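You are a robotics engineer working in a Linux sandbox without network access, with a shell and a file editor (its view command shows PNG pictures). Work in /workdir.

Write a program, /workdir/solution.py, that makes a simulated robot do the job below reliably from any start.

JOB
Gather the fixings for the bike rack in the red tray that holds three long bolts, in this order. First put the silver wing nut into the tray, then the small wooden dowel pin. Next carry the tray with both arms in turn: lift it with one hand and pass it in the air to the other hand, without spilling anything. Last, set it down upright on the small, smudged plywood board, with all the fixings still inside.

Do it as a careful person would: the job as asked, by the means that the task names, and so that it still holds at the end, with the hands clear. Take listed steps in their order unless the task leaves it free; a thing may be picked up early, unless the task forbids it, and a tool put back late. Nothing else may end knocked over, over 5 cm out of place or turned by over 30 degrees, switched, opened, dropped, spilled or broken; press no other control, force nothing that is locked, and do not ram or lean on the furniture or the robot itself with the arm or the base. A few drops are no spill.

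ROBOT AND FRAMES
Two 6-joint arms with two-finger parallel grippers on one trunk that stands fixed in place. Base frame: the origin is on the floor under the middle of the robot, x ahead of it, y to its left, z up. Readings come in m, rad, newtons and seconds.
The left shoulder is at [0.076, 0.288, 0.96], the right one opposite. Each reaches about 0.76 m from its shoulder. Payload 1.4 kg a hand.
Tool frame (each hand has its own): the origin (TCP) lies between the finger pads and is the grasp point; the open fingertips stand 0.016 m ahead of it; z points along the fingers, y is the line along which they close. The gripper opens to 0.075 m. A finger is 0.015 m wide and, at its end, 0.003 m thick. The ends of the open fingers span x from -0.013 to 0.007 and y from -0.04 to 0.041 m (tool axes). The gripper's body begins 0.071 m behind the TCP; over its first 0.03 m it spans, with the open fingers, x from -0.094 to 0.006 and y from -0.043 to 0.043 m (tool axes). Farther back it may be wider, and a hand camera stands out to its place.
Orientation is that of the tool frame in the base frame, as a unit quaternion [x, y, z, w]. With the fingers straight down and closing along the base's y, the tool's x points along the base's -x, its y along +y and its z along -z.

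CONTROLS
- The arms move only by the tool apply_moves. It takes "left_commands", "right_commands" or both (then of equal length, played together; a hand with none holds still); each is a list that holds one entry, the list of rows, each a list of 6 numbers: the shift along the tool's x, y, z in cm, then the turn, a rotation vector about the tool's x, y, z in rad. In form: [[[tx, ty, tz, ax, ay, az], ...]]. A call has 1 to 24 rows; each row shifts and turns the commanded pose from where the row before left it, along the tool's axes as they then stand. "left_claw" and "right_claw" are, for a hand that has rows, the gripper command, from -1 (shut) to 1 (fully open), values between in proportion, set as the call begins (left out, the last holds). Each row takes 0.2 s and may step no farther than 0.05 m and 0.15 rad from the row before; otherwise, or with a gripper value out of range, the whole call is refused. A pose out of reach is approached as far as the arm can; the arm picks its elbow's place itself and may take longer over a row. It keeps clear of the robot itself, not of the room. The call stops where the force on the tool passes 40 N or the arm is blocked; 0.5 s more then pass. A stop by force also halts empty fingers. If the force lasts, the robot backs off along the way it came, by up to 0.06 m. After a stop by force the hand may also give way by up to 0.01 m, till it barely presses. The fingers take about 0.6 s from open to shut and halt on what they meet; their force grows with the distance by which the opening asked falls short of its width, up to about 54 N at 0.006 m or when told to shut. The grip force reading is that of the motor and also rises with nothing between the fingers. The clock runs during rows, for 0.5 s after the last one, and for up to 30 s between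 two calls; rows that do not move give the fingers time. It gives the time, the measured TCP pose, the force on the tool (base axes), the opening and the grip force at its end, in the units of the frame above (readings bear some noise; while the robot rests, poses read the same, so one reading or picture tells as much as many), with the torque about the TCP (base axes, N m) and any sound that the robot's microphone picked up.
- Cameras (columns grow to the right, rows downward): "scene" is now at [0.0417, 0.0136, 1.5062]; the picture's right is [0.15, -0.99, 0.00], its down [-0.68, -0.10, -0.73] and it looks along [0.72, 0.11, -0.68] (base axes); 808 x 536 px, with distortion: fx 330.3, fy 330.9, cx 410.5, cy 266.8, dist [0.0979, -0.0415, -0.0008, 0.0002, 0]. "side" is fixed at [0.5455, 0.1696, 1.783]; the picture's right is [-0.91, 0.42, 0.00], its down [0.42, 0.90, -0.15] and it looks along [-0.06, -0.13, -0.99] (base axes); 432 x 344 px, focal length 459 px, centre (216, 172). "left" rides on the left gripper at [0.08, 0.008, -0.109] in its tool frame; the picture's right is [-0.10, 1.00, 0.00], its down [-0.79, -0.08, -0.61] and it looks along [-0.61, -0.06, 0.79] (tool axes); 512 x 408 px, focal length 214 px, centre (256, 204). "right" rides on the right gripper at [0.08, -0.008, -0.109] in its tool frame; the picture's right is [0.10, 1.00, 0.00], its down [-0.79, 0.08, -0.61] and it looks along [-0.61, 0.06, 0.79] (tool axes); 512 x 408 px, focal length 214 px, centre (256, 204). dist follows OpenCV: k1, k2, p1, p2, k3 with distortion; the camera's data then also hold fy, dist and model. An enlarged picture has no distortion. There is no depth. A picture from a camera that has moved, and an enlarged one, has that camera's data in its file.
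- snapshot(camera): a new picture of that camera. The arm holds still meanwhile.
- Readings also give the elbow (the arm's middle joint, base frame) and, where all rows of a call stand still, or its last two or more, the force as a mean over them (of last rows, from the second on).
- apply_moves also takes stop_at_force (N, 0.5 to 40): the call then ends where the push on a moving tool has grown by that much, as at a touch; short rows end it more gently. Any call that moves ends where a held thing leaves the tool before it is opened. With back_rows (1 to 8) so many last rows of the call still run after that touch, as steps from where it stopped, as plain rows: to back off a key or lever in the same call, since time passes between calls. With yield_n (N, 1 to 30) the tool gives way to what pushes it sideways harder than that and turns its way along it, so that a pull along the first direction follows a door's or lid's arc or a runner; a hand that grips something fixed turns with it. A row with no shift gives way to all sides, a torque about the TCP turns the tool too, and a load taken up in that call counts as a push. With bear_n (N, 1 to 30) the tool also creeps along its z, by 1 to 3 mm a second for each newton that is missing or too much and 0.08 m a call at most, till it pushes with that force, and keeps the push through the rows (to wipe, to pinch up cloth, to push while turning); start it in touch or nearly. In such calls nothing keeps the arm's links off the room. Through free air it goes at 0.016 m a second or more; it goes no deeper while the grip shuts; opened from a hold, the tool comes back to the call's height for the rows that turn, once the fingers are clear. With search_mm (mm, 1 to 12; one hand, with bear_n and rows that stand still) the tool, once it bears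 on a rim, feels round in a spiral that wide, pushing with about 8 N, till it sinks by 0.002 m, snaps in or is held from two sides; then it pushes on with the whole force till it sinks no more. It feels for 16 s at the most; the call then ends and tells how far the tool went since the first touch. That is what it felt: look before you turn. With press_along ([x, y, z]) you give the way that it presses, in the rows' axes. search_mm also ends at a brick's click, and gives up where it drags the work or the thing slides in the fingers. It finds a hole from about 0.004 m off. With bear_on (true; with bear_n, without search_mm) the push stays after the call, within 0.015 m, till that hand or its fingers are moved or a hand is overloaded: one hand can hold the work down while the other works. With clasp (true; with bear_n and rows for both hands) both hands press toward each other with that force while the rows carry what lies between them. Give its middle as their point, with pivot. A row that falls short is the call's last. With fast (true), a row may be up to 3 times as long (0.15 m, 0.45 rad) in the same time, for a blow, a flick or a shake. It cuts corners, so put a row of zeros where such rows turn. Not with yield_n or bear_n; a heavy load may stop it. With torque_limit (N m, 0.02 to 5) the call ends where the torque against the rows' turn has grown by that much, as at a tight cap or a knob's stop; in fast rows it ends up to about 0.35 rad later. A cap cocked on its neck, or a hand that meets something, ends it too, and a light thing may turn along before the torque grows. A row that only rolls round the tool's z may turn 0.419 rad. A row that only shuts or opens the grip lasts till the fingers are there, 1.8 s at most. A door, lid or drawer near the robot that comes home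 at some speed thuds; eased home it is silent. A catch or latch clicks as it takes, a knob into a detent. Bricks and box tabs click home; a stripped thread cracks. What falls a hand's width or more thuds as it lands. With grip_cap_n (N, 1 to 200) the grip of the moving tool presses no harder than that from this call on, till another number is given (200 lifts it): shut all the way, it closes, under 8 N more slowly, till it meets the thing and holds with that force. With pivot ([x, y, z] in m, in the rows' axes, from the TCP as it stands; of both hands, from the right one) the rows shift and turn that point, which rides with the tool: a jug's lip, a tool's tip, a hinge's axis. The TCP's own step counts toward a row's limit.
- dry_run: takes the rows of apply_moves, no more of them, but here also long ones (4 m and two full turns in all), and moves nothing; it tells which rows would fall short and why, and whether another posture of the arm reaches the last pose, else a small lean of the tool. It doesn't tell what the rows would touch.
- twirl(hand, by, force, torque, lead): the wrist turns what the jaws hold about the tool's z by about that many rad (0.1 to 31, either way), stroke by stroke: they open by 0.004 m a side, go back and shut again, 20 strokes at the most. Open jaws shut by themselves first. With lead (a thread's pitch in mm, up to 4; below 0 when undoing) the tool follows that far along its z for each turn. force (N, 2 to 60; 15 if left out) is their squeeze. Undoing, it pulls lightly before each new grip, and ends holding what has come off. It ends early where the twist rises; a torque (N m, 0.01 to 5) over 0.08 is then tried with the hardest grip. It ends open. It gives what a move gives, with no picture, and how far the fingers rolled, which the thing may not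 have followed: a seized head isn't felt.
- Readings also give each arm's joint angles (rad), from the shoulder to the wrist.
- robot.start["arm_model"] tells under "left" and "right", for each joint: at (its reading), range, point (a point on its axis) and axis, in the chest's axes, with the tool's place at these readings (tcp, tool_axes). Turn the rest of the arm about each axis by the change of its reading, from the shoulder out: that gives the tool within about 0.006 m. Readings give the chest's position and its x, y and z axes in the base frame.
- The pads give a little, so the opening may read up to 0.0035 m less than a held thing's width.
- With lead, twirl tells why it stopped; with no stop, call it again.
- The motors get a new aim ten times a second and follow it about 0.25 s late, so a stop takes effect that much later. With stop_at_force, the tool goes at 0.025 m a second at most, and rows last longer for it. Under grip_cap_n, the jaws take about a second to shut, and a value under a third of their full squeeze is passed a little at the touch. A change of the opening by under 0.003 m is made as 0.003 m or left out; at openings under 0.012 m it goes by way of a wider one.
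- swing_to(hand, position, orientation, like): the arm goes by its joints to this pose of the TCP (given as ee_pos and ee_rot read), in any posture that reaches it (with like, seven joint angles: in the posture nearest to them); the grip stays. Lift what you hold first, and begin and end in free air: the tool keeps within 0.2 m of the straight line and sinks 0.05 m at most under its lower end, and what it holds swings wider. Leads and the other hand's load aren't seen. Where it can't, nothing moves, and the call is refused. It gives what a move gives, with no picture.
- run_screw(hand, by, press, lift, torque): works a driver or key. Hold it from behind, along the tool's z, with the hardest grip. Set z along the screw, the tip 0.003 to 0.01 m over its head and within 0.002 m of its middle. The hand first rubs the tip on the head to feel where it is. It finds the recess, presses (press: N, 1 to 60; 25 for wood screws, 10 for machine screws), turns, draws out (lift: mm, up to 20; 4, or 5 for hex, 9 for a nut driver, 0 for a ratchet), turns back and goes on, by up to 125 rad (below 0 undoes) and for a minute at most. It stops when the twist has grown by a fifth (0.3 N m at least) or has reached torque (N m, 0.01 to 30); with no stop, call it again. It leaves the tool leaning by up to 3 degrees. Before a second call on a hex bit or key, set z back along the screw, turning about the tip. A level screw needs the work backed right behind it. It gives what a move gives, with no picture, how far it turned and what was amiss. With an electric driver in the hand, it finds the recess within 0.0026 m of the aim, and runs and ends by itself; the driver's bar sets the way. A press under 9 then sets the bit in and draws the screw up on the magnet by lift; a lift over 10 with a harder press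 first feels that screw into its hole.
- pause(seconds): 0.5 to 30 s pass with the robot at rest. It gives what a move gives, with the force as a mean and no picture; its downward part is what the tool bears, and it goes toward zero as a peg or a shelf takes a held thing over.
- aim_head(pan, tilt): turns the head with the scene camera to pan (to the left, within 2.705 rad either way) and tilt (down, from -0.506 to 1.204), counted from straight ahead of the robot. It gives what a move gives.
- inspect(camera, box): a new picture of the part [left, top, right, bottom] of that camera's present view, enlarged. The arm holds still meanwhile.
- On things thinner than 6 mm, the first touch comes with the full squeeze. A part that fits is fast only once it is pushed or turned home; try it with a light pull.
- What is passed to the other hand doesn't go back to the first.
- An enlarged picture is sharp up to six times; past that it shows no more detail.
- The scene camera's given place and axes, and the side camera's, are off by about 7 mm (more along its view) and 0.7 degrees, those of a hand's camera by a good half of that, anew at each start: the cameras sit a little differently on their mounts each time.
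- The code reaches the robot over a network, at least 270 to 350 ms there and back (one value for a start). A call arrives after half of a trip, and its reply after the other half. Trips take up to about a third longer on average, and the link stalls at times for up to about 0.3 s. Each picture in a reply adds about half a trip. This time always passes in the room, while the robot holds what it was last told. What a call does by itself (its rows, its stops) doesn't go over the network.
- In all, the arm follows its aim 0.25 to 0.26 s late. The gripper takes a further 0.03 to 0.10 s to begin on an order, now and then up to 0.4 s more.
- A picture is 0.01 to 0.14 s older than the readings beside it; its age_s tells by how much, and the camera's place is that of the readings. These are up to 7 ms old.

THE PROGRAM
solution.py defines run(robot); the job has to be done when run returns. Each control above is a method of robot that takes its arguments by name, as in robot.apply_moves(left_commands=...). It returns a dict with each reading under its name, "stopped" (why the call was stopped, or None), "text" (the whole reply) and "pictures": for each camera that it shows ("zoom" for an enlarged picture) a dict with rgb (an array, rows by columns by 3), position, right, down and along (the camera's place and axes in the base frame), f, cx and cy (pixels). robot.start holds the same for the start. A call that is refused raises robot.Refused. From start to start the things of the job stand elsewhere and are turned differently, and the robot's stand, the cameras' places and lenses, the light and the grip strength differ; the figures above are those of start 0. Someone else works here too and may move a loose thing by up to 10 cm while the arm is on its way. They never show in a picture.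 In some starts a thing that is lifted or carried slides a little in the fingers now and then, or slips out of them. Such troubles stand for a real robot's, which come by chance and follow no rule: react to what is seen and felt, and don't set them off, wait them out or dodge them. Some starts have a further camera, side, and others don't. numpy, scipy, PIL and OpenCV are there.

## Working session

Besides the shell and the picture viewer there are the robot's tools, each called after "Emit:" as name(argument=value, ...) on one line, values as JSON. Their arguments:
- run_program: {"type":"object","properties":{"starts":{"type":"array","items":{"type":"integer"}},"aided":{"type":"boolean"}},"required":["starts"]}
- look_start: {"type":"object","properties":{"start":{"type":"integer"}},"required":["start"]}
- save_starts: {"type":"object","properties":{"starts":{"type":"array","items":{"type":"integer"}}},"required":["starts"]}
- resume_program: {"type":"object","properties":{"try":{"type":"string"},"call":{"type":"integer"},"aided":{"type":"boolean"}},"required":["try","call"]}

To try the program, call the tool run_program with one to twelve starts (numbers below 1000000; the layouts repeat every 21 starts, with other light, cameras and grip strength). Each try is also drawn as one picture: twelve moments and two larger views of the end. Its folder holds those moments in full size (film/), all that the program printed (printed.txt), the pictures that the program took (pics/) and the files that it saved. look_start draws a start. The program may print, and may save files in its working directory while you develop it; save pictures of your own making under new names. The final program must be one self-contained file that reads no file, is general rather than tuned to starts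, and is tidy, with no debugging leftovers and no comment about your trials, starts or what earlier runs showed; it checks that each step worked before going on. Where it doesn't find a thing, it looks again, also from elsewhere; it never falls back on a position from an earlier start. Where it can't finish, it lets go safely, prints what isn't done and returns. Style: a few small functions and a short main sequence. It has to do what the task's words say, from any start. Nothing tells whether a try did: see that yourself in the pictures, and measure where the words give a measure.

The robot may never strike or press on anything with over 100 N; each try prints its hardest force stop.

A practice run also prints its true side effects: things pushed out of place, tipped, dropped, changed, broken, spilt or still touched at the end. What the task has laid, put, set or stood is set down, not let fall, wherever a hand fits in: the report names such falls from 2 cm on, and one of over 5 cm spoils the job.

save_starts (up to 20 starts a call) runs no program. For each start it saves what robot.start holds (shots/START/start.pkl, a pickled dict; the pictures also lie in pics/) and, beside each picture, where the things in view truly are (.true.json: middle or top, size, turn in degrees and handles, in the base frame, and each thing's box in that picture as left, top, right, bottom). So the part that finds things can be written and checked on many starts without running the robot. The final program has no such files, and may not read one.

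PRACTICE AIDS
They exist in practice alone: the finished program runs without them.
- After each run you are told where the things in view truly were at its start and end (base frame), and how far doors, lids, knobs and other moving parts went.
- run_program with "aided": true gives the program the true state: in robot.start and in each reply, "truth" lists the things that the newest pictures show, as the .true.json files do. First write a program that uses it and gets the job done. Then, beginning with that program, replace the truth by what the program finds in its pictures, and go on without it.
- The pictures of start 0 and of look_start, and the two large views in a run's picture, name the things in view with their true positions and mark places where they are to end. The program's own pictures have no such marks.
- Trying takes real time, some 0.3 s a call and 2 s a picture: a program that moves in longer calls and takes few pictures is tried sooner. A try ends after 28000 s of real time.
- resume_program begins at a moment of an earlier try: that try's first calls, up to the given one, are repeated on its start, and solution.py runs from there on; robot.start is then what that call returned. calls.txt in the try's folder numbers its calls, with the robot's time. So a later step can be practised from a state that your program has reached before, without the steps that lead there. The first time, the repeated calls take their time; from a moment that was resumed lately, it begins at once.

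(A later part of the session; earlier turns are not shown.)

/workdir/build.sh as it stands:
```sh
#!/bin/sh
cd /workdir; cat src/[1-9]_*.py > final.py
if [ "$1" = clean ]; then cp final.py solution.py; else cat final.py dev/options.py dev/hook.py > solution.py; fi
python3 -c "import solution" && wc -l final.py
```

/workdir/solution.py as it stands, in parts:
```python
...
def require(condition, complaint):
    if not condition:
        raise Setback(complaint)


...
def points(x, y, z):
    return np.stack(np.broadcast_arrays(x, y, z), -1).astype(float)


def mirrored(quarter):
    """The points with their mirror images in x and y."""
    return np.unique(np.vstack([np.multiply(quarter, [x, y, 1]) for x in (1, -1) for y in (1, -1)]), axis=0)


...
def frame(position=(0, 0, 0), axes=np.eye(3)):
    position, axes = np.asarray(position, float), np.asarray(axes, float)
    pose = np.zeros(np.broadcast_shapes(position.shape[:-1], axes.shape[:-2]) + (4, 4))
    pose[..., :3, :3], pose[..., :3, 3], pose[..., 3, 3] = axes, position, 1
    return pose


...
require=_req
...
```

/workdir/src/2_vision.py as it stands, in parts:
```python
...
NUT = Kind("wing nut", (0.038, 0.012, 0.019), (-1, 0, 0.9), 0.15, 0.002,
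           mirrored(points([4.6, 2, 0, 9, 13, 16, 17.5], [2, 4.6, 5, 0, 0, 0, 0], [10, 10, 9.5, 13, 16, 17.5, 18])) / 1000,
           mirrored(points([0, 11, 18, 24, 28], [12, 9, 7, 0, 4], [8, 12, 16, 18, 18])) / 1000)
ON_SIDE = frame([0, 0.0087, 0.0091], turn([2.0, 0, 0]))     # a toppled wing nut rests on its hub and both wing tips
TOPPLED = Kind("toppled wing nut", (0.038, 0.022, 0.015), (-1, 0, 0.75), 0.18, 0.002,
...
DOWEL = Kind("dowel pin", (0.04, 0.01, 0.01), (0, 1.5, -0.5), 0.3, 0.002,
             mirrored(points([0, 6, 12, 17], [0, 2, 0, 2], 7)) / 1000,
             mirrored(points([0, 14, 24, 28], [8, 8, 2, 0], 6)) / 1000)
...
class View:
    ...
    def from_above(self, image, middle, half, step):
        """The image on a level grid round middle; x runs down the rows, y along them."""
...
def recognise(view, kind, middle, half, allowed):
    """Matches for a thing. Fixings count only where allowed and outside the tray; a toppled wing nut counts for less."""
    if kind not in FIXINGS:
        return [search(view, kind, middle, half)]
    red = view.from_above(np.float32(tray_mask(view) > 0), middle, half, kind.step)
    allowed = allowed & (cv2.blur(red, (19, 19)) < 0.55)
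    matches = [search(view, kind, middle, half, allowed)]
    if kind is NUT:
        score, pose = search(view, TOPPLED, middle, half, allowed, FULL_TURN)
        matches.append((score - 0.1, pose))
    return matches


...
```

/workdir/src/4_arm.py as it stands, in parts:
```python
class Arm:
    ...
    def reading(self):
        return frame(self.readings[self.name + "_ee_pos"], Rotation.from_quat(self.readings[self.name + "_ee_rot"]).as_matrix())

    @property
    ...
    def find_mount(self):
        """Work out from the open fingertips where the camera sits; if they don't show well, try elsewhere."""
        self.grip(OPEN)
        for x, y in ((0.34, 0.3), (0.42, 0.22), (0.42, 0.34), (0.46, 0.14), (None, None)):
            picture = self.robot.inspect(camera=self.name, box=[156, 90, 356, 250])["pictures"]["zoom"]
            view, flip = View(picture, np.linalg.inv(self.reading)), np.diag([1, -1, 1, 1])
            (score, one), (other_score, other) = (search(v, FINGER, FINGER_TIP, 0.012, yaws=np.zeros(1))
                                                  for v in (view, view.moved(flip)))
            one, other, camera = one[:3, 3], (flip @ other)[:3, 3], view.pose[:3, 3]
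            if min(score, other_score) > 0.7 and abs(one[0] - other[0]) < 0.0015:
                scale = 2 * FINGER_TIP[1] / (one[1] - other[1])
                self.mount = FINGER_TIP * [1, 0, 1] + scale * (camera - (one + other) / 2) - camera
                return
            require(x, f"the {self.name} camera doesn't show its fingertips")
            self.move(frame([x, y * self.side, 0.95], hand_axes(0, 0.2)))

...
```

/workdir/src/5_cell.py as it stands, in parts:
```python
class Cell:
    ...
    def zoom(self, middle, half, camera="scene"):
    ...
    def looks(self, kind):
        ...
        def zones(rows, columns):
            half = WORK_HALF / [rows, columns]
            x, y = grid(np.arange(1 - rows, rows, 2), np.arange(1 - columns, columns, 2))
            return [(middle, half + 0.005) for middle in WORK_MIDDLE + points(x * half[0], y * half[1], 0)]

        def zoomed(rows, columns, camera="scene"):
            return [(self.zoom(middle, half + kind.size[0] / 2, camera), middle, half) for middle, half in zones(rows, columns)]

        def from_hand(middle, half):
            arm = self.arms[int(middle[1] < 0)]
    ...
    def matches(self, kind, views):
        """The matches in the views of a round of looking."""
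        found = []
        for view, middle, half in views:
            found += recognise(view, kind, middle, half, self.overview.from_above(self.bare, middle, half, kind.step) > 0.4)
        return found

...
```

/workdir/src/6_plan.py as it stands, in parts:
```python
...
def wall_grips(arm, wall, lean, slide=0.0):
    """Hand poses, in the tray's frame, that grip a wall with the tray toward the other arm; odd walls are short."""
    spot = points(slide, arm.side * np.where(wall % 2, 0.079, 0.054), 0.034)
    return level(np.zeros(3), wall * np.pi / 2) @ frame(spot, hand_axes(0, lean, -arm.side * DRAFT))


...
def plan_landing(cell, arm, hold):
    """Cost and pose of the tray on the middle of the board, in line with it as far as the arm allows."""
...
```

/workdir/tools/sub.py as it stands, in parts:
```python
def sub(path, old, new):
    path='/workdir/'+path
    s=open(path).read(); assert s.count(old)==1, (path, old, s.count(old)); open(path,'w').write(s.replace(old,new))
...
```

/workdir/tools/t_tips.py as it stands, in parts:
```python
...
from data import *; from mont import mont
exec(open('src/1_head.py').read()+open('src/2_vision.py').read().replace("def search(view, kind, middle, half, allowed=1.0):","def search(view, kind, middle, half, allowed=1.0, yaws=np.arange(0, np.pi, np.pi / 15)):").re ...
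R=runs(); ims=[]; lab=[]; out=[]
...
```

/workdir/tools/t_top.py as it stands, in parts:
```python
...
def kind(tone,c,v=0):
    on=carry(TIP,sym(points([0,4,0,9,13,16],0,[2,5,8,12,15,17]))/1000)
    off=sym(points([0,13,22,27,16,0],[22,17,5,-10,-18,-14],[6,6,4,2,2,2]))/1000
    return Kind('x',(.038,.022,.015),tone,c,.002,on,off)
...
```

```bash
cd /workdir; cat src/6_plan.py src/7_job.py
```

```text
# ---------------------------------------------------------------- planning

def hand_points():
    """Points on the edges of the fingers, a little open, and on the camera, in the tool frame."""
    back = np.linspace(0, 1, 10)
    edges = [points(x, side * (AJAR / 2 + thick * (0.003 + 0.025 * back)), 0.015 - 0.076 * back)
             for x in (0.006, -0.006 - 0.088 * back) for side in (1, -1) for thick in (0, 1)]
    return np.vstack(edges + [points(*grid([0.076, 0.1], [-0.02, 0, 0.02], [-0.132, -0.108]))])


HAND = hand_points()
GAZE = np.linspace([0.005, 0, 0], [0.04, 0, -0.065], 20)     # the camera's line of sight to what the hand picks
PINCH = np.array([0.001, 0.0, 0.012])       # where the fingertips hold a small thing, in the tool frame
DRAFT = 0.17                                # outward slope of the tray's walls


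def clearance(cell, hands, body, ignore):
    """Least distance of the body's points, for each hand pose, from things on the bench; the tray counts as its walls."""
    spots, gap = carry(hands, body), np.full(len(hands), np.inf)
    for kind, pose in cell.place.items():
        if kind is not ignore:
            local = carry(np.linalg.inv(pose), spots)
            beside, above = (np.abs(local[..., :2]) - np.array(kind.size[:2]) / 2).max(-1), local[..., 2] - kind.size[2]
            if kind is TRAY:
                beside = np.abs(beside + 0.003 - DRAFT * np.minimum(above, 0)) - 0.003
            gap = np.minimum(gap, np.maximum(beside, above).min(1))
    return gap


def cheapest(cell, arm, hands, cost, height, ignore, body=HAND):
    """Cost and index of the best of some hand poses that are clear of things and in reach, also from height over them."""
    room = np.minimum(arm.room(hands), arm.room(backed(hands, height)))
    usable = np.flatnonzero(room > 0.06)
    gap = clearance(cell, hands[usable], body, ignore)
    total = np.full(len(hands), np.inf)
    total[usable] = (cost[usable] + (np.maximum(0.2 - room[usable], 0) / 0.08) ** 2
                     + np.where(gap > 0, (np.maximum(0.016 - gap, 0) / 0.004) ** 2, np.inf))
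    return total.min(), total.argmin()


def plan_pinch(cell, arm, kind, spots, yaw, freedom, spot_cost=0.0, body=HAND):
    """Cost and hand pose for fingertips down at one of the spots, heading along yaw within about freedom.

    The finger nearer to the robot should ride a little higher, so that it can't catch on the bench's front edge.
    """
    spot, askew, lean, roll = grid(np.arange(len(spots)), np.radians(np.arange(-180, 180, 10)),
                                   np.r_[-0.45, -0.3, -0.15, np.linspace(0, 0.75, 11)], np.linspace(-0.33, 0.33, 11))
    axes = hand_axes(yaw + askew, lean, roll)
    offset = -axes @ PINCH
    offset[:, 2] = -(axes @ (HAND * [1, 0.4 if arm.load else 1, 1]).T)[:, 2].min(1)
    hands, slope = frame(spots[spot] + offset, axes), axes[:, 2, 1] + 0.14 * axes[:, 0, 1]
    cost = (wrap(askew, np.pi) / freedom) ** 2 + (lean / np.where(lean > 0, 0.5, 0.15)) ** 2 + (slope / 0.14) ** 2
    cost += 0.5 * (1 - axes[:, :, 1] @ arm.pose[:3, 1]) + np.broadcast_to(spot_cost, len(spots))[spot]
    cost, best = cheapest(cell, arm, hands, cost, HOVER, kind, body)
    return cost, hands[best]


def plan_pick(cell, arm, kind):
    """Pinch a fixing across its length; after each setback from a slightly different side, for a new view of it."""
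    lay, swerve = cell.place[kind], 0.3 * np.sin(2 * cell.setbacks)
    return plan_pinch(cell, arm, kind, lay[None, :3, 3], yaw_of(lay) + swerve, 0.28, body=np.r_[HAND, GAZE])


def plan_release(cell, arm, kind):
    """Aim for a groove between the bolts, in the part of the tray that is kept for this fixing."""
    tray = level(cell.place[TRAY][:3, 3], wrap(yaw_of(cell.place[TRAY]), np.pi))
    spots = carry(tray, points([0.02, -0.02, 0], 0.014 if kind is NUT else -0.014, 0.004))
    return plan_pinch(cell, arm, kind, spots, yaw_of(tray), 1.0)


def wall_grips(arm, wall, lean, slide=0.0):
    """Hand poses, in the tray's frame, that grip a wall with the tray toward the other arm; odd walls are short."""
    spot = points(slide, arm.side * np.where(wall % 2, 0.079, 0.054), 0.034)
    return level(np.zeros(3), wall * np.pi / 2) @ frame(spot, hand_axes(0, lean, -arm.side * DRAFT))


def plan_lift(cell, arm, walls=range(4)):
    """Cost, wall and hand pose for lifting the tray; a short wall leaves the hands more room for passing it."""
    wall, lean, slide = grid(walls, np.linspace(0.5, 0.9, 9), np.linspace(-0.02, 0.02, 5))
    holds = wall_grips(arm, wall, lean, slide)
    cost = 3 * (1 - wall % 2) + ((lean - 0.6) / 0.2) ** 2 + (slide / 0.008) ** 2
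    if arm is cell.receiver:
        cost += [plan_landing(cell, arm, hold)[0] / 4 for hold in holds]
    cost, best = cheapest(cell, arm, cell.place[TRAY] @ holds, cost, CARRY + 0.015, TRAY)
    return cost, wall[best], cell.place[TRAY] @ holds[best]


def plan_landing(cell, arm, hold):
    """Cost and pose of the tray on the middle of the board, in line with it as far as the arm allows."""
    askew = np.radians(np.arange(-180, 180, 5))
    trays = level(cell.place[BOARD][:3, 3] + BOARD.size[2] * UP, yaw_of(cell.place[BOARD]) + askew)
    swing = np.arccos(np.clip(dot((trays @ hold)[:, :3, 1], arm.pose[:3, 1]), -1, 1))
    cost, best = cheapest(cell, arm, trays @ hold, np.abs(wrap(askew, np.pi)) / 0.08 + swing, CARRY, TRAY)
    return cost, trays[best]


def relay_cost(cell, giver, taker):
    """Cost of lifting the tray with one arm and setting it down with the other."""
    return plan_lift(cell, giver)[0] + min(plan_landing(cell, taker, wall_grips(taker, 1, 0.7))[0] / 10, 100)


def plan_taking(cell, arm, wall):
    """Hand pose on the carried tray, clear of the other arm and leaning so that the board can be reached."""
    holds = wall_grips(arm, np.array(wall), np.linspace(0.3, 0.8, 6))
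    costs = [plan_landing(cell, arm, hold)[0] + ((lean - 0.6) / 0.2) ** 2 for hold, lean in zip(holds, np.linspace(0.3, 0.8, 6))]
    for index in np.argsort(costs):
        hand = cell.place[TRAY] @ holds[index]
        if np.isfinite(costs[index]) and arm.room(np.array([hand, backed(hand, HOVER)])).min() > 0.12:
            closer = frame([0, -0.015 * arm.side, 0]) @ hand
            rows = rows_between(np.array([arm.reading, arm.as_read(backed(hand, HOVER)), arm.as_read(closer)]))
            if "fall short" not in cell.robot.dry_run(**{arm.name + "_commands": [rows.tolist()]})["text"]:
                return hand
    raise Setback(f"the {arm.name} hand can't take the tray over")


# ---------------------------------------------------------------- the steps of the job

def planned(plan, complaint):
    require(np.isfinite(plan[0]), complaint)
    return plan[-1]


def take(arm, kind, pose, least, most):
    """Shut the fingers on a thing that lies at pose, and check by the opening that they have it."""
    arm.grip(0.0, squeeze=FIRM if kind is TRAY else GENTLE)
    require(least < arm.opening < most, f"the {arm.name} hand missed the {kind.name}")
    arm.hold, arm.refuge = np.linalg.inv(pose) @ arm.pose, arm.pose


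def release(arm):
    arm.grip(AJAR if arm.load is TRAY else arm.opening + 0.012)
    arm.rise(arm.pose[2, 3] + 0.06, gently=0.03)


def aim_at(cell, arm, kind):
    """Bring the open hand close over a fixing; gives its pose for gripping and its camera's line of sight."""
    for look in (True, False):
        hand = planned(plan_pick(cell, arm, kind), f"the {kind.name} is out of reach")
        arm.move(backed(hand, HOVER))
        if look:
            cell.sight(arm, kind, 0.045)
    lay = cell.place[kind]
    arm.move(backed(hand, 0.04))
    line = cell.sight(arm, kind, 0.025)
    arm.grip(max(AJAR, 0.018 + kind.size[0] * abs(hand[:3, 1] @ cell.place[kind][:3, 0])))
    return frame((cell.place[kind] - lay)[:3, 3]) @ hand, line


def pick(cell, arm, kind):
    """Pick a fixing off the bench. The height at which the fingertips touch tells how far off the camera saw it."""
    arm.grip(AJAR)
    hand, line = aim_at(cell, arm, kind)
    hand = frame(arm.creep(hand, -0.025) * line) @ hand
    if apart(hand, arm.pose) > (0.004 if kind is NUT else 0.01):
        arm.creep(hand, 0.006)
        arm.creep(hand, -0.012)
    take(arm, kind, cell.place[kind], 0.0011, 0.045)
    arm.load = kind
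    arm.rise(hand[2, 3] + HOVER, gently=0.012)


def lower(arm, hand, over, beyond):
    """From over the hand's pose, lower what it holds till it rests, at most beyond under that pose."""
    arm.move(backed(hand, over))
    height = arm.creep(hand, -beyond)
    require(0.003 - beyond < height < over - 0.008, f"the {arm.load.name} doesn't come to rest where it should")


def over_tray(cell, arm, kind):
    """Bring the hand over the tray and let it see the tray; gives the hand's pose for releasing a fixing there."""
    for look in (True, False):
        hand = planned(plan_release(cell, arm, kind), "the tray is out of reach")
        arm.move(backed(hand, HOVER))
        if look:
            arm.align(cell.place[TRAY])
    return hand


def bring_nearer(cell, arm, kind):
    """Lay a fixing on bare bench toward the tray, for the other hand."""
    bare = cell.overview.from_above(cell.bare, WORK_MIDDLE, WORK_HALF, 0.02) > 0.97
    spots = WORK_MIDDLE + 0.02 * np.pad(np.argwhere(bare) - np.array(bare.shape) // 2, ((0, 0), (0, 1)))
    distance = np.linalg.norm(spots - [0.5, -0.06 * arm.side, BENCH], axis=1)
    near = np.argsort(distance)[:12]
    hand = planned(plan_pinch(cell, arm, kind, spots[near], 0.6 * arm.side, 1.0, distance[near] / 0.02), "no bare spot")
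    arm.move(backed(hand, HOVER))
    lower(arm, hand, 0.04, 0.025)
    release(arm)


def has_gone_in(cell, kind):
    """Whether the tray shows something that it didn't before the fixing was fetched."""
    new = cell.contents & ~cv2.dilate(cell.before.setdefault(kind, cell.contents), np.ones((3, 3)))
    return cv2.morphologyEx(new, cv2.MORPH_OPEN, np.ones((3, 3))).sum() > 30


def choose_arm(cell, kind):
    """Find a fixing and what lies round it; gives the arm that suits it, if possible one that reaches the tray too."""
    cell.find(BOARD)
    cell.find(kind)
    if kind is NUT:
        cell.glance(DOWEL)
    return min(cell.arms, key=lambda arm: plan_pick(cell, arm, kind)[0] + min(plan_release(cell, arm, kind)[0], 100))


def gather(cell, kind):
    """Put one fixing into the tray."""
    cell.survey()
    if has_gone_in(cell, kind) and not cell.glance(kind, SURE):
        return
    arm = choose_arm(cell, kind)
    if np.isinf(plan_release(cell, arm, kind)[0]):
        pick(cell, arm, kind)
        bring_nearer(cell, arm, kind)
        cell.survey()
        arm = choose_arm(cell, kind)
    over_tray(cell, arm, kind)
    pick(cell, arm, kind)
    lower(arm, over_tray(cell, arm, kind), 0.045, 0.02)
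    release(arm)
    del cell.place[kind]
    cell.survey()
    require(not cell.glance(kind, SURE if has_gone_in(cell, kind) else FAIR), f"the {kind.name} isn't in the tray")


def grip_wall(cell, arm, hand):
    """From over it, put the fingers round a wall of the tray and shut them."""
    arm.move(backed(hand, 0.055))
    arm.align(cell.place[TRAY])
    arm.move(backed(hand, 0.04))
    require(arm.creep(hand, 0.0) < 0.008, "the fingers didn't get round the tray's wall")
    take(arm, TRAY, cell.place[TRAY], 0.001, 0.006)


def lift_tray(cell, arm):
    """Lift the tray by a wall; gives that wall's number."""
    arm.grip(AJAR)
    plan = plan_lift(cell, arm)
    arm.move(backed(planned(plan, "the tray is out of reach"), HOVER - 0.015))
    arm.align(cell.place[TRAY])
    grip_wall(cell, arm, planned(plan_lift(cell, arm, [plan[1]]), "the tray is out of reach"))
    arm.load = TRAY
    arm.rise(arm.pose[2, 3] + BENCH + CARRY - cell.place[TRAY][2, 3], gently=0.02)
    return plan[1]


def pass_tray(cell, giver, taker, wall):
    """Hold the tray level before the chest, and let the other hand take it by the opposite wall."""
    x = np.clip((cell.place[TRAY] + cell.place[BOARD])[0, 3] / 2, 0.5, 0.56)
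    meeting = level([x, 0.0, BOARD_TOP + CARRY], -wall * np.pi / 2)
    for _ in range(3):
        giver.move(meeting @ giver.hold)
        if tilt_of(cell.watch(giver)) < 0.05:
            break
    taker.grip(AJAR)
    hand = plan_taking(cell, taker, wall)
    taker.move(backed(hand, HOVER))
    taker.align(cell.watch(giver))
    grip_wall(cell, taker, hand)
    taker.load, cell.receiver = TRAY, taker
    taker.refuge = plan_landing(cell, taker, taker.hold)[1] @ taker.hold
    release(giver)
    giver.park()


def approach_board(cell, arm, slack):
    """Bring the tray down in stages; tells whether it rests within slack of the middle of the board."""
    arm.rise(BOARD_TOP + CARRY + 0.015 + arm.hold[2, 3], gently=0.012)
    for height in (CARRY, 0.04):
        cell.watch(arm)
        hand = planned(plan_landing(cell, arm, arm.hold), "the board is out of reach") @ arm.hold
        arm.move(backed(hand, height))
        if cell.board_has_moved():
            return False
    lower(arm, hand, 0.04, 0.04)
    return not cell.board_has_moved() and apart(cell.see_landed(arm), cell.place[BOARD]) < slack


def land_tray(cell, arm):
    """Set the tray down on the board, and follow the board if someone moves it meanwhile."""
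    cell.board_has_moved()
    require(any(approach_board(cell, arm, slack) for slack in np.linspace(0.01, 0.022, 7)),
            "the tray doesn't come to rest on the middle of the board")
    release(arm)
    arm.park()
    cell.board_has_moved()


def move_tray(cell):
    """Carry the tray to the board with both arms in turn; once passed, it stays with the hand that took it."""
    cell.survey()
    for kind in FIXINGS:
        if cell.glance(kind, SURE):
            gather(cell, kind)
    if cell.receiver:
        cell.glance(BOARD)
        lift_tray(cell, cell.receiver)
    else:
        cell.find(BOARD)
        giver, taker = min(cell.arms, cell.arms[::-1], key=lambda pair: relay_cost(cell, *pair))
        pass_tray(cell, giver, taker, lift_tray(cell, giver))
    land_tray(cell, cell.receiver)
    cell.survey()
    require(apart(cell.place[TRAY], cell.place[BOARD]) < 0.025, "the tray isn't on the middle of the board")
    require(not any(cell.glance(kind, SURE) for kind in FIXINGS), "a fixing lies outside the tray")


def put_back(arm):
    if arm.load:
        arm.rise(arm.refuge[2, 3] + CARRY)
        arm.move(backed(arm.refuge, CARRY))
        arm.creep(arm.refuge, -0.04)
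        release(arm)


def withdraw(arm):
    if not arm.load:
        arm.correct(arm.reading)
        arm.grip(max(arm.opening, AJAR))
        if arm.pose[2, 3] < BENCH + 1.5 * HOVER:
            arm.rise(arm.pose[2, 3] + 0.05, gently=0.03)
        arm.park()


def let_go(cell):
    """Draw the empty hand away, put what the other holds back down, and draw that away too."""
    for arm in sorted(cell.arms, key=lambda arm: arm.load is not None):
        attempt(cell, put_back, arm)
        attempt(cell, withdraw, arm)


def attempt(cell, action, *arguments):
    """Do something, and tell whether it worked."""
    try:
        action(*arguments)
        return True
    except (Setback, cell.robot.Refused) as setback:
        print("Setback:", setback)
        cell.setbacks += 1
        return False


def succeeds(cell, step, *things):
    for _ in range(TRIES):
        if attempt(cell, step, cell, *things):
            return True
        let_go(cell)
    return False


def prepare(cell):
    cell.robot.aim_head(pan=0.0, tilt=0.95)
    for arm in cell.arms:
        arm.find_mount()
        arm.park()


def run(robot):
    cell = Cell(robot)
    steps = [("cameras ready", prepare), ("wing nut in the tray", gather, NUT), ("dowel pin in the tray", gather, DOWEL),
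             ("tray passed over and set on the board", move_tray)]
    for index, (_, *step) in enumerate(steps):
        if not succeeds(cell, *step):
            print("Not done:", "; ".join(name for name, *_ in steps[index:]))
            return
    print("Done.")
```

```bash
cd /workdir; cp -r src src_before_tidy; cat tools/sub.py; cat > /tmp/e.py <<'EOF'
from sub import *
sub("src/2_vision.py", """           mirrored(points([4.6, 2, 0, 9, 13, 16, 17.5], [2, 4.6, 5, 0, 0, 0, 0], [10, 10, 9.5, 13, 16, 17.5, 18])) / 1000,
""", """           mirrored(points([4.6, 2, 0, 9, 13, 16, 17.5], [2, 4.6, 5, 0, 0, 0, 0],
                           [10, 10, 9.5, 13, 16, 17.5, 18])) / 1000,
""")
sub("src/2_vision.py", '''"""Matches for a thing. Fixings count only where allowed and outside the tray; a toppled wing nut counts for less."""''',
 '''"""Matches for a thing. Fixings count only where allowed and outside the tray; a toppled nut counts for less."""''')
sub("src/4_arm.py", """        return frame(self.readings[self.name + "_ee_pos"], Rotation.from_quat(self.readings[self.name + "_ee_rot"]).as_matrix())
""", """        axes = Rotation.from_quat(self.readings[self.name + "_ee_rot"]).as_matrix()
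        return frame(self.readings[self.name + "_ee_pos"], axes)
""")
sub("src/4_arm.py", """        for x, y in ((0.34, 0.3), (0.42, 0.22), (0.42, 0.34), (0.46, 0.14), (None, None)):
""", """        elsewhere = [(0.34, 0.3), (0.42, 0.22), (0.42, 0.34), (0.46, 0.14)]
        while True:
""")
sub("src/4_arm.py", """            require(x, f"the {self.name} camera doesn't show its fingertips")
""", """            require(elsewhere, f"the {self.name} camera doesn't show its fingertips")
            x, y = elsewhere.pop(0)
""")
sub("src/5_cell.py", """            return [(self.zoom(middle, half + kind.size[0] / 2, camera), middle, half) for middle, half in zones(rows, columns)]
""", """            return [(self.zoom(middle, half + kind.size[0] / 2, camera), middle, half)
                    for middle, half in zones(rows, columns)]
""")
sub("src/5_cell.py", """            found += recognise(view, kind, middle, half, self.overview.from_above(self.bare, middle, half, kind.step) > 0.4)
""", """            bare = self.overview.from_above(self.bare, middle, half, kind.step) > 0.4
            found += recognise(view, kind, middle, half, bare)
""")
sub("src/6_plan.py", '''"""Least distance of the body's points, for each hand pose, from things on the bench; the tray counts as its walls."""''',
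 '''"""For each hand pose, how near the body's points come to things on the bench; the tray counts as its walls."""''')
sub("src/6_plan.py", """            beside, above = (np.abs(local[..., :2]) - np.array(kind.size[:2]) / 2).max(-1), local[..., 2] - kind.size[2]
""", """            beside = (np.abs(local[..., :2]) - np.array(kind.size[:2]) / 2).max(-1)
            above = local[..., 2] - kind.size[2]
""")
sub("src/6_plan.py", '''"""Cost and index of the best of some hand poses that are clear of things and in reach, also from height over them."""''',
 '''"""Cost and index of the best hand pose that is clear of things and in reach, also from height over it."""''')
sub("src/6_plan.py", """    holds = wall_grips(arm, np.array(wall), np.linspace(0.3, 0.8, 6))
    costs = [plan_landing(cell, arm, hold)[0] + ((lean - 0.6) / 0.2) ** 2 for hold, lean in zip(holds, np.linspace(0.3, 0.8, 6))]
""", """    lean = np.linspace(0.3, 0.8, 6)
    holds = wall_grips(arm, np.array(wall), lean)
    costs = ((lean - 0.6) / 0.2) ** 2 + [plan_landing(cell, arm, hold)[0] for hold in holds]
""")
sub("src/7_job.py", """    steps = [("cameras ready", prepare), ("wing nut in the tray", gather, NUT), ("dowel pin in the tray", gather, DOWEL),
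             ("tray passed over and set on the board", move_tray)]
""", """    steps = [("cameras ready", prepare),
             ("wing nut in the tray", gather, NUT),
             ("dowel pin in the tray", gather, DOWEL),
             ("tray passed over and set on the board", move_tray)]
""")
EOF
cd tools; PYTHONPATH=. python3 /tmp/e.py; cd ..; ./build.sh clean; awk 'length>120 {print FILENAME": "FNR": "length}' solution.py; diff -r src src_before_tidy | head -100; grep -n "open(\|imwrite\|truth\|pickle\|FAKE\|DEV" solution.py
```

```text
def sub(path, old, new):
    path='/workdir/'+path
    s=open(path).read(); assert s.count(old)==1, (path, old, s.count(old)); open(path,'w').write(s.replace(old,new))
def between(path, a, b, new):
    path='/workdir/'+path
    s=open(path).read(); assert s.count(a)==1,(path,a,s.count(a)); i=s.index(a); j=s.index(b,i) if b else len(s); open(path,'w').write(s[:i]+new+s[j:])
1081 final.py
diff -r src/2_vision.py src_before_tidy/2_vision.py
30,31c30
<            mirrored(points([4.6, 2, 0, 9, 13, 16, 17.5], [2, 4.6, 5, 0, 0, 0, 0],
<                            [10, 10, 9.5, 13, 16, 17.5, 18])) / 1000,
---
>            mirrored(points([4.6, 2, 0, 9, 13, 16, 17.5], [2, 4.6, 5, 0, 0, 0, 0], [10, 10, 9.5, 13, 16, 17.5, 18])) / 1000,
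112c111
<     """Matches for a thing. Fixings count only where allowed and outside the tray; a toppled nut counts for less."""
---
>     """Matches for a thing. Fixings count only where allowed and outside the tray; a toppled wing nut counts for less."""
diff -r src/4_arm.py src_before_tidy/4_arm.py
18,19c18
<         axes = Rotation.from_quat(self.readings[self.name + "_ee_rot"]).as_matrix()
<         return frame(self.readings[self.name + "_ee_pos"], axes)
---
>         return frame(self.readings[self.name + "_ee_pos"], Rotation.from_quat(self.readings[self.name + "_ee_rot"]).as_matrix())
118,119c117
<         elsewhere = [(0.34, 0.3), (0.42, 0.22), (0.42, 0.34), (0.46, 0.14)]
<         while True:
---
>         for x, y in ((0.34, 0.3), (0.42, 0.22), (0.42, 0.34), (0.46, 0.14), (None, None)):
129,130c127
<             require(elsewhere, f"the {self.name} camera doesn't show its fingertips")
<             x, y = elsewhere.pop(0)
---
>             require(x, f"the {self.name} camera doesn't show its fingertips")
diff -r src/5_cell.py src_before_tidy/5_cell.py
58,59c58
<             return [(self.zoom(middle, half + kind.size[0] / 2, camera), middle, half)
<                     for middle, half in zones(rows, columns)]
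---
>             return [(self.zoom(middle, half + kind.size[0] / 2, camera), middle, half) for middle, half in zones(rows, columns)]
80,81c79
<             bare = self.overview.from_above(self.bare, middle, half, kind.step) > 0.4
<             found += recognise(view, kind, middle, half, bare)
---
>             found += recognise(view, kind, middle, half, self.overview.from_above(self.bare, middle, half, kind.step) > 0.4)
diff -r src/6_plan.py src_before_tidy/6_plan.py
20c20
<     """For each hand pose, how near the body's points come to things on the bench; the tray counts as its walls."""
---
>     """Least distance of the body's points, for each hand pose, from things on the bench; the tray counts as its walls."""
25,26c25
<             beside = (np.abs(local[..., :2]) - np.array(kind.size[:2]) / 2).max(-1)
<             above = local[..., 2] - kind.size[2]
---
>             beside, above = (np.abs(local[..., :2]) - np.array(kind.size[:2]) / 2).max(-1), local[..., 2] - kind.size[2]
34c33
<     """Cost and index of the best hand pose that is clear of things and in reach, also from height over it."""
---
>     """Cost and index of the best of some hand poses that are clear of things and in reach, also from height over them."""
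107,109c106,107
<     lean = np.linspace(0.3, 0.8, 6)
<     holds = wall_grips(arm, np.array(wall), lean)
<     costs = ((lean - 0.6) / 0.2) ** 2 + [plan_landing(cell, arm, hold)[0] for hold in holds]
---
>     holds = wall_grips(arm, np.array(wall), np.linspace(0.3, 0.8, 6))
>     costs = [plan_landing(cell, arm, hold)[0] + ((lean - 0.6) / 0.2) ** 2 for hold, lean in zip(holds, np.linspace(0.3, 0.8, 6))]
diff -r src/7_job.py src_before_tidy/7_job.py
247,249c247
<     steps = [("cameras ready", prepare),
<              ("wing nut in the tray", gather, NUT),
<              ("dowel pin in the tray", gather, DOWEL),
---
>     steps = [("cameras ready", prepare), ("wing nut in the tray", gather, NUT), ("dowel pin in the tray", gather, DOWEL),
```

Emit:
run_program(starts=[84,85,86,87,88,89,90,91,92,93,94], aided=false)

```text
start 84: the program ran to its end; ended at 456 s after 348 calls; force stops 0; side effects: none; picture: runs/032_start84/film.png
truly, at the start (base frame, m): wing nut middle [0.604, 0.082, 0.772], turned 129.0 degrees; bolt tray middle [0.587, 0.252, 0.782], turned -117.0 degrees; dowel pin middle [0.549, 0.029, 0.767], turned 102.0 degrees; rough plywood blank middle [0.628, -0.113, 0.771], turned -136.0 degrees; long bolt middle [0.561, 0.263, 0.773], turned -117.0 degrees; long bolt middle [0.588, 0.254, 0.773], turned 63.0 degrees; long bolt middle [0.611, 0.237, 0.773], turned -117.0 degrees
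truly, at the end (base frame, m): wing nut middle [0.609, -0.116, 0.793], turned 104.0 degrees; bolt tray middle [0.635, -0.114, 0.8], turned -137.0 degrees; dowel pin middle [0.629, -0.133, 0.796], turned 135.0 degrees; rough plywood blank middle [0.628, -0.113, 0.771], turned -136.0 degrees
truly, parts that move: bench cupboard door turns from 0 (shut) to 105 (open) degrees: 0 at the start, 0 to 0 on the way, 0 at the end; top bench drawer slides from 0 (shut) to 400 (open) mm: 0 at the start, 0 to 0 on the way, 0 at the end
Setback: the left hand missed the wing nut
Done.

start 85: the program ran to its end; ended at 394 s after 307 calls; force stops 0; side effects: none; picture: runs/032_start85/film.png
truly, at the start (base frame, m): wing nut middle [0.535, -0.02, 0.772], turned 59.0 degrees; bolt tray middle [0.56, 0.191, 0.782], turned 67.0 degrees; dowel pin middle [0.423, 0.243, 0.767], turned 57.0 degrees; rough plywood blank middle [0.594, -0.179, 0.771], turned -136.0 degrees; long bolt middle [0.535, 0.204, 0.773], turned 67.0 degrees; long bolt middle [0.559, 0.189, 0.773], turned -113.0 degrees; long bolt middle [0.587, 0.182, 0.773], turned 67.0 degrees
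truly, at the end (base frame, m): wing nut middle [0.572, -0.181, 0.793], turned -38.0 degrees; bolt tray middle [0.603, -0.181, 0.8], turned 43.0 degrees; dowel pin middle [0.622, -0.158, 0.794], turned -31.0 degrees; rough plywood blank middle [0.594, -0.179, 0.771], turned -136.0 degrees; plywood strip middle [0.665, 0.583, 0.784], turned -90.0 degrees; plywood strip middle [0.665, 0.584, 0.769], turned -90.0 degrees
truly, parts that move: bench cupboard door turns from 0 (shut) to 105 (open) degrees: 0 at the start, 0 to 0 on the way, 0 at the end; top bench drawer slides from 0 (shut) to 400 (open) mm: 0 at the start, 0 to 0 on the way, 0 at the end
Done.

start 86: the program ran to its end; ended at 384 s after 301 calls; force stops 0; side effects: none; picture: runs/032_start86/film.png
truly, at the start (base frame, m): wing nut middle [0.567, 0.032, 0.772], turned 12.0 degrees; bolt tray middle [0.674, 0.163, 0.782], turned -97.0 degrees; dowel pin middle [0.55, 0.241, 0.767], turned 32.0 degrees; rough plywood blank middle [0.543, -0.076, 0.771], turned -3.0 degrees; long bolt middle [0.646, 0.164, 0.773], turned -97.0 degrees; long bolt middle [0.674, 0.165, 0.773], turned 83.0 degrees
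truly, at the end (base frame, m): wing nut middle [0.547, -0.064, 0.793], turned -99.0 degrees; bolt tray middle [0.548, -0.075, 0.8], turned -163.0 degrees; dowel pin middle [0.595, -0.054, 0.789], turned -32.0 degrees; rough plywood blank middle [0.543, -0.076, 0.771], turned -3.0 degrees
truly, parts that move: bench cupboard door turns from 0 (shut) to 105 (open) degrees: 0 at the start, 0 to 0 on the way, 0 at the end; top bench drawer slides from 0 (shut) to 400 (open) mm: 0 at the start, 0 to 0 on the way, 0 at the end
Done.

start 87: the program ran to its end; ended at 367 s after 293 calls; force stops 0; side effects: none; picture: runs/032_start87/film.png
truly, at the start (base frame, m): wing nut middle [0.545, -0.044, 0.772], turned -48.0 degrees; bolt tray middle [0.629, 0.117, 0.782], turned -95.0 degrees; dowel pin middle [0.459, -0.017, 0.767], turned -15.0 degrees; rough plywood blank middle [0.509, -0.27, 0.771], turned -71.0 degrees; long bolt middle [0.601, 0.117, 0.773], turned -95.0 degrees; long bolt middle [0.629, 0.119, 0.773], turned 85.0 degrees; long bolt middle [0.657, 0.112, 0.773], turned -95.0 degrees
truly, at the end (base frame, m): wing nut middle [0.483, -0.252, 0.795], turned 11.0 degrees; bolt tray middle [0.508, -0.27, 0.8], turned -70.0 degrees; dowel pin middle [0.523, -0.26, 0.796], turned -13.0 degrees; rough plywood blank middle [0.509, -0.27, 0.771], turned -71.0 degrees; long bolt middle [0.477, -0.282, 0.791], turned -73.0 degrees; long bolt middle [0.501, -0.27, 0.791], turned 98.0 degrees; long bolt middle [0.533, -0.265, 0.791], turned -74.0 degrees
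truly, parts that move: bench cupboard door turns from 0 (shut) to 105 (open) degrees: 0 at the start, 0 to 0 on the way, 0 at the end; top bench drawer slides from 0 (shut) to 400 (open) mm: 0 at the start, 0 to 0 on the way, 0 at the end
Done.

start 88: the program ran to its end; ended at 386 s after 288 calls; force stops 0; side effects: none; picture: runs/032_start88/film.png
truly, at the start (base frame, m): wing nut middle [0.537, -0.03, 0.772], turned 125.0 degrees; bolt tray middle [0.583, 0.14, 0.782], turned 101.0 degrees; dowel pin middle [0.486, 0.16, 0.767], turned 62.0 degrees; rough plywood blank middle [0.496, -0.163, 0.771], turned -8.0 degrees; long bolt middle [0.555, 0.137, 0.773], turned 101.0 degrees; long bolt middle [0.584, 0.137, 0.773], turned -79.0 degrees; long bolt middle [0.61, 0.148, 0.773], turned 101.0 degrees
truly, at the end (base frame, m): wing nut middle [0.516, -0.157, 0.793], turned -143.0 degrees; bolt tray middle [0.492, -0.161, 0.8], turned 157.0 degrees; dowel pin middle [0.47, -0.159, 0.798], turned -126.0 degrees; rough plywood blank middle [0.496, -0.163, 0.771], turned -8.0 degrees; long bolt middle [0.477, -0.187, 0.791], turned 155.0 degrees; long bolt middle [0.487, -0.165, 0.791], turned -27.0 degrees
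truly, parts that move: bench cupboard door turns from 0 (shut) to 105 (open) degrees: 0 at the start, 0 to 0 on the way, 0 at the end
Done.

start 89: the program ran to its end; ended at 388 s after 305 calls; force stops 0; side effects: none; picture: runs/032_start89/film.png
truly, at the start (base frame, m): wing nut middle [0.456, 0.103, 0.772], turned 95.0 degrees; bolt tray middle [0.597, 0.149, 0.782], turned -172.0 degrees; dowel pin middle [0.461, 0.305, 0.767], turned 133.0 degrees; rough plywood blank middle [0.583, -0.113, 0.771], turned -50.0 degrees; long bolt middle [0.599, 0.149, 0.773], turned 8.0 degrees
truly, at the end (base frame, m): wing nut middle [0.587, -0.087, 0.793], turned 139.0 degrees; bolt tray middle [0.585, -0.109, 0.8], turned 130.0 degrees; dowel pin middle [0.557, -0.107, 0.789], turned 120.0 degrees; rough plywood blank middle [0.583, -0.113, 0.771], turned -50.0 degrees
truly, parts that move: bench cupboard door turns from 0 (shut) to 105 (open) degrees: 0 at the start, 0 to 0 on the way, 0 at the end; top bench drawer slides from 0 (shut) to 400 (open) mm: 0 at the start, 0 to 0 on the way, 0 at the end
Done.

start 90: the program ran to its end; ended at 644 s after 444 calls; force stops 0; side effects: none; picture: runs/032_start90/film.png
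truly, at the start (base frame, m): wing nut middle [0.533, 0.016, 0.772], turned 109.0 degrees; bolt tray middle [0.581, 0.208, 0.782], turned 50.0 degrees; dowel pin middle [0.457, 0.164, 0.767], turned -132.0 degrees; rough plywood blank middle [0.568, -0.145, 0.771], turned 160.0 degrees; long bolt middle [0.561, 0.228, 0.773], turned 50.0 degrees; long bolt middle [0.579, 0.206, 0.773], turned -130.0 degrees; long bolt middle [0.604, 0.192, 0.773], turned 50.0 degrees
truly, at the end (base frame, m): wing nut middle [0.558, -0.135, 0.793], turned 168.0 degrees; bolt tray middle [0.578, -0.144, 0.8], turned 7.0 degrees; dowel pin middle [0.569, -0.165, 0.798], turned -80.0 degrees; rough plywood blank middle [0.568, -0.145, 0.771], turned 160.0 degrees
truly, parts that move: bench cupboard door turns from 0 (shut) to 105 (open) degrees: 0 at the start, 0 to 0 on the way, 0 at the end; top bench drawer slides from 0 (shut) to 400 (open) mm: 0 at the start, 0 to 0 on the way, 0 at the end
Setback: a fixing lies outside the tray
Setback: the plywood board is nowhere to be seen
Setback: the plywood board is nowhere to be seen
Setback: the plywood board is nowhere to be seen
Setback: the plywood board is nowhere to be seen
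Not done: tray passed over and set on the board

start 91: the program ran to its end; ended at 360 s after 265 calls; force stops 0; side effects: none; picture: runs/032_start91/film.png
truly, at the start (base frame, m): wing nut middle [0.397, 0.062, 0.772], turned -68.0 degrees; bolt tray middle [0.548, 0.168, 0.782], turned -26.0 degrees; dowel pin middle [0.401, 0.177, 0.767], turned -32.0 degrees; rough plywood blank middle [0.494, -0.114, 0.771], turned 148.0 degrees; long bolt middle [0.538, 0.142, 0.773], turned -26.0 degrees; long bolt middle [0.546, 0.169, 0.773], turned 154.0 degrees; long bolt middle [0.563, 0.192, 0.773], turned -26.0 degrees
truly, at the end (base frame, m): wing nut middle [0.495, -0.092, 0.793], turned -97.0 degrees; bolt tray middle [0.5, -0.115, 0.8], turned -33.0 degrees; dowel pin middle [0.494, -0.129, 0.789], turned -41.0 degrees; rough plywood blank middle [0.494, -0.114, 0.771], turned 148.0 degrees; plywood strip middle [0.665, 0.641, 0.784], turned -90.0 degrees
truly, parts that move: bench cupboard door turns from 0 (shut) to 105 (open) degrees: 0 at the start, 0 to 0 on the way, 0 at the end; top bench drawer slides from 0 (shut) to 400 (open) mm: 0 at the start, 0 to 0 on the way, 0 at the end
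Done.

start 92: the program ran to its end; ended at 351 s after 256 calls; force stops 0; side effects: none; picture: runs/032_start92/film.png
truly, at the start (base frame, m): wing nut middle [0.464, 0.092, 0.772], turned 157.0 degrees; bolt tray middle [0.483, 0.217, 0.782], turned 177.0 degrees; dowel pin middle [0.553, 0.048, 0.767], turned 121.0 degrees; rough plywood blank middle [0.557, -0.278, 0.771], turned 47.0 degrees; long bolt middle [0.479, 0.189, 0.773], turned 177.0 degrees; long bolt middle [0.485, 0.217, 0.773], turned -3.0 degrees; long bolt middle [0.482, 0.245, 0.773], turned 177.0 degrees; pencil middle [0.68, 0.1, 0.766], turned -78.0 degrees
truly, at the end (base frame, m): wing nut middle [0.585, -0.273, 0.793], turned -10.0 degrees; bolt tray middle [0.558, -0.278, 0.8], turned 47.0 degrees; dowel pin middle [0.564, -0.246, 0.789], turned 49.0 degrees; rough plywood blank middle [0.557, -0.278, 0.771], turned 47.0 degrees; long bolt middle [0.58, -0.299, 0.791], turned 41.0 degrees; long bolt middle [0.541, -0.254, 0.791], turned 46.0 degrees; long bolt middle [0.555, -0.277, 0.791], turned -134.0 degrees
truly, parts that move: bench cupboard door turns from 0 (shut) to 105 (open) degrees: 0 at the start, 0 to 0 on the way, 0 at the end; top bench drawer slides from 0 (shut) to 400 (open) mm: 0 at the start, 0 to 0 on the way, 0 at the end
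Done.

start 93: the program ran to its end; ended at 394 s after 311 calls; force stops 0; side effects: none; picture: runs/032_start93/film.png
truly, at the start (base frame, m): wing nut middle [0.549, 0.133, 0.772], turned 110.0 degrees; bolt tray middle [0.66, 0.236, 0.782], turned 176.0 degrees; dowel pin middle [0.49, 0.228, 0.767], turned -67.0 degrees; rough plywood blank middle [0.63, -0.046, 0.771], turned -110.0 degrees; long bolt middle [0.662, 0.236, 0.773], turned -4.0 degrees; long bolt middle [0.66, 0.264, 0.773], turned 176.0 degrees; long bolt middle [0.656, 0.208, 0.773], turned 176.0 degrees
truly, at the end (base frame, m): wing nut middle [0.654, -0.037, 0.793], turned 77.0 degrees; bolt tray middle [0.637, -0.046, 0.8], turned 70.0 degrees; dowel pin middle [0.626, -0.022, 0.789], turned -125.0 degrees; rough plywood blank middle [0.63, -0.046, 0.771], turned -110.0 degrees
truly, parts that move: bench cupboard door turns from 0 (shut) to 105 (open) degrees: 0 at the start, 0 to 0 on the way, 0 at the end; top bench drawer slides from 0 (shut) to 400 (open) mm: 0 at the start, 0 to 0 on the way, 0 at the end
Done.

start 94: the program ran to its end; ended at 417 s after 317 calls; force stops 0; side effects: none; picture: runs/032_start94/film.png
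truly, at the start (base frame, m): wing nut middle [0.46, -0.036, 0.772], turned -16.0 degrees; bolt tray middle [0.562, 0.147, 0.782], turned 0.0 degrees; dowel pin middle [0.439, 0.25, 0.767], turned 73.0 degrees; rough plywood blank middle [0.574, -0.201, 0.771], turned -51.0 degrees; long bolt middle [0.565, 0.175, 0.773], turned 0.0 degrees; long bolt middle [0.564, 0.119, 0.773], turned 0.0 degrees; long bolt middle [0.56, 0.147, 0.773], turned 180.0 degrees
truly, at the end (base frame, m): wing nut middle [0.591, -0.214, 0.793], turned -49.0 degrees; bolt tray middle [0.578, -0.2, 0.8], turned -52.0 degrees; dowel pin middle [0.541, -0.202, 0.789], turned -60.0 degrees; rough plywood blank middle [0.574, -0.201, 0.771], turned -51.0 degrees; long bolt middle [0.544, -0.225, 0.791], turned -52.0 degrees
truly, parts that move: bench cupboard door turns from 0 (shut) to 105 (open) degrees: 0 at the start, 0 to 0 on the way, 0 at the end
Setback: the red tray slipped out of the left hand
Done.
```

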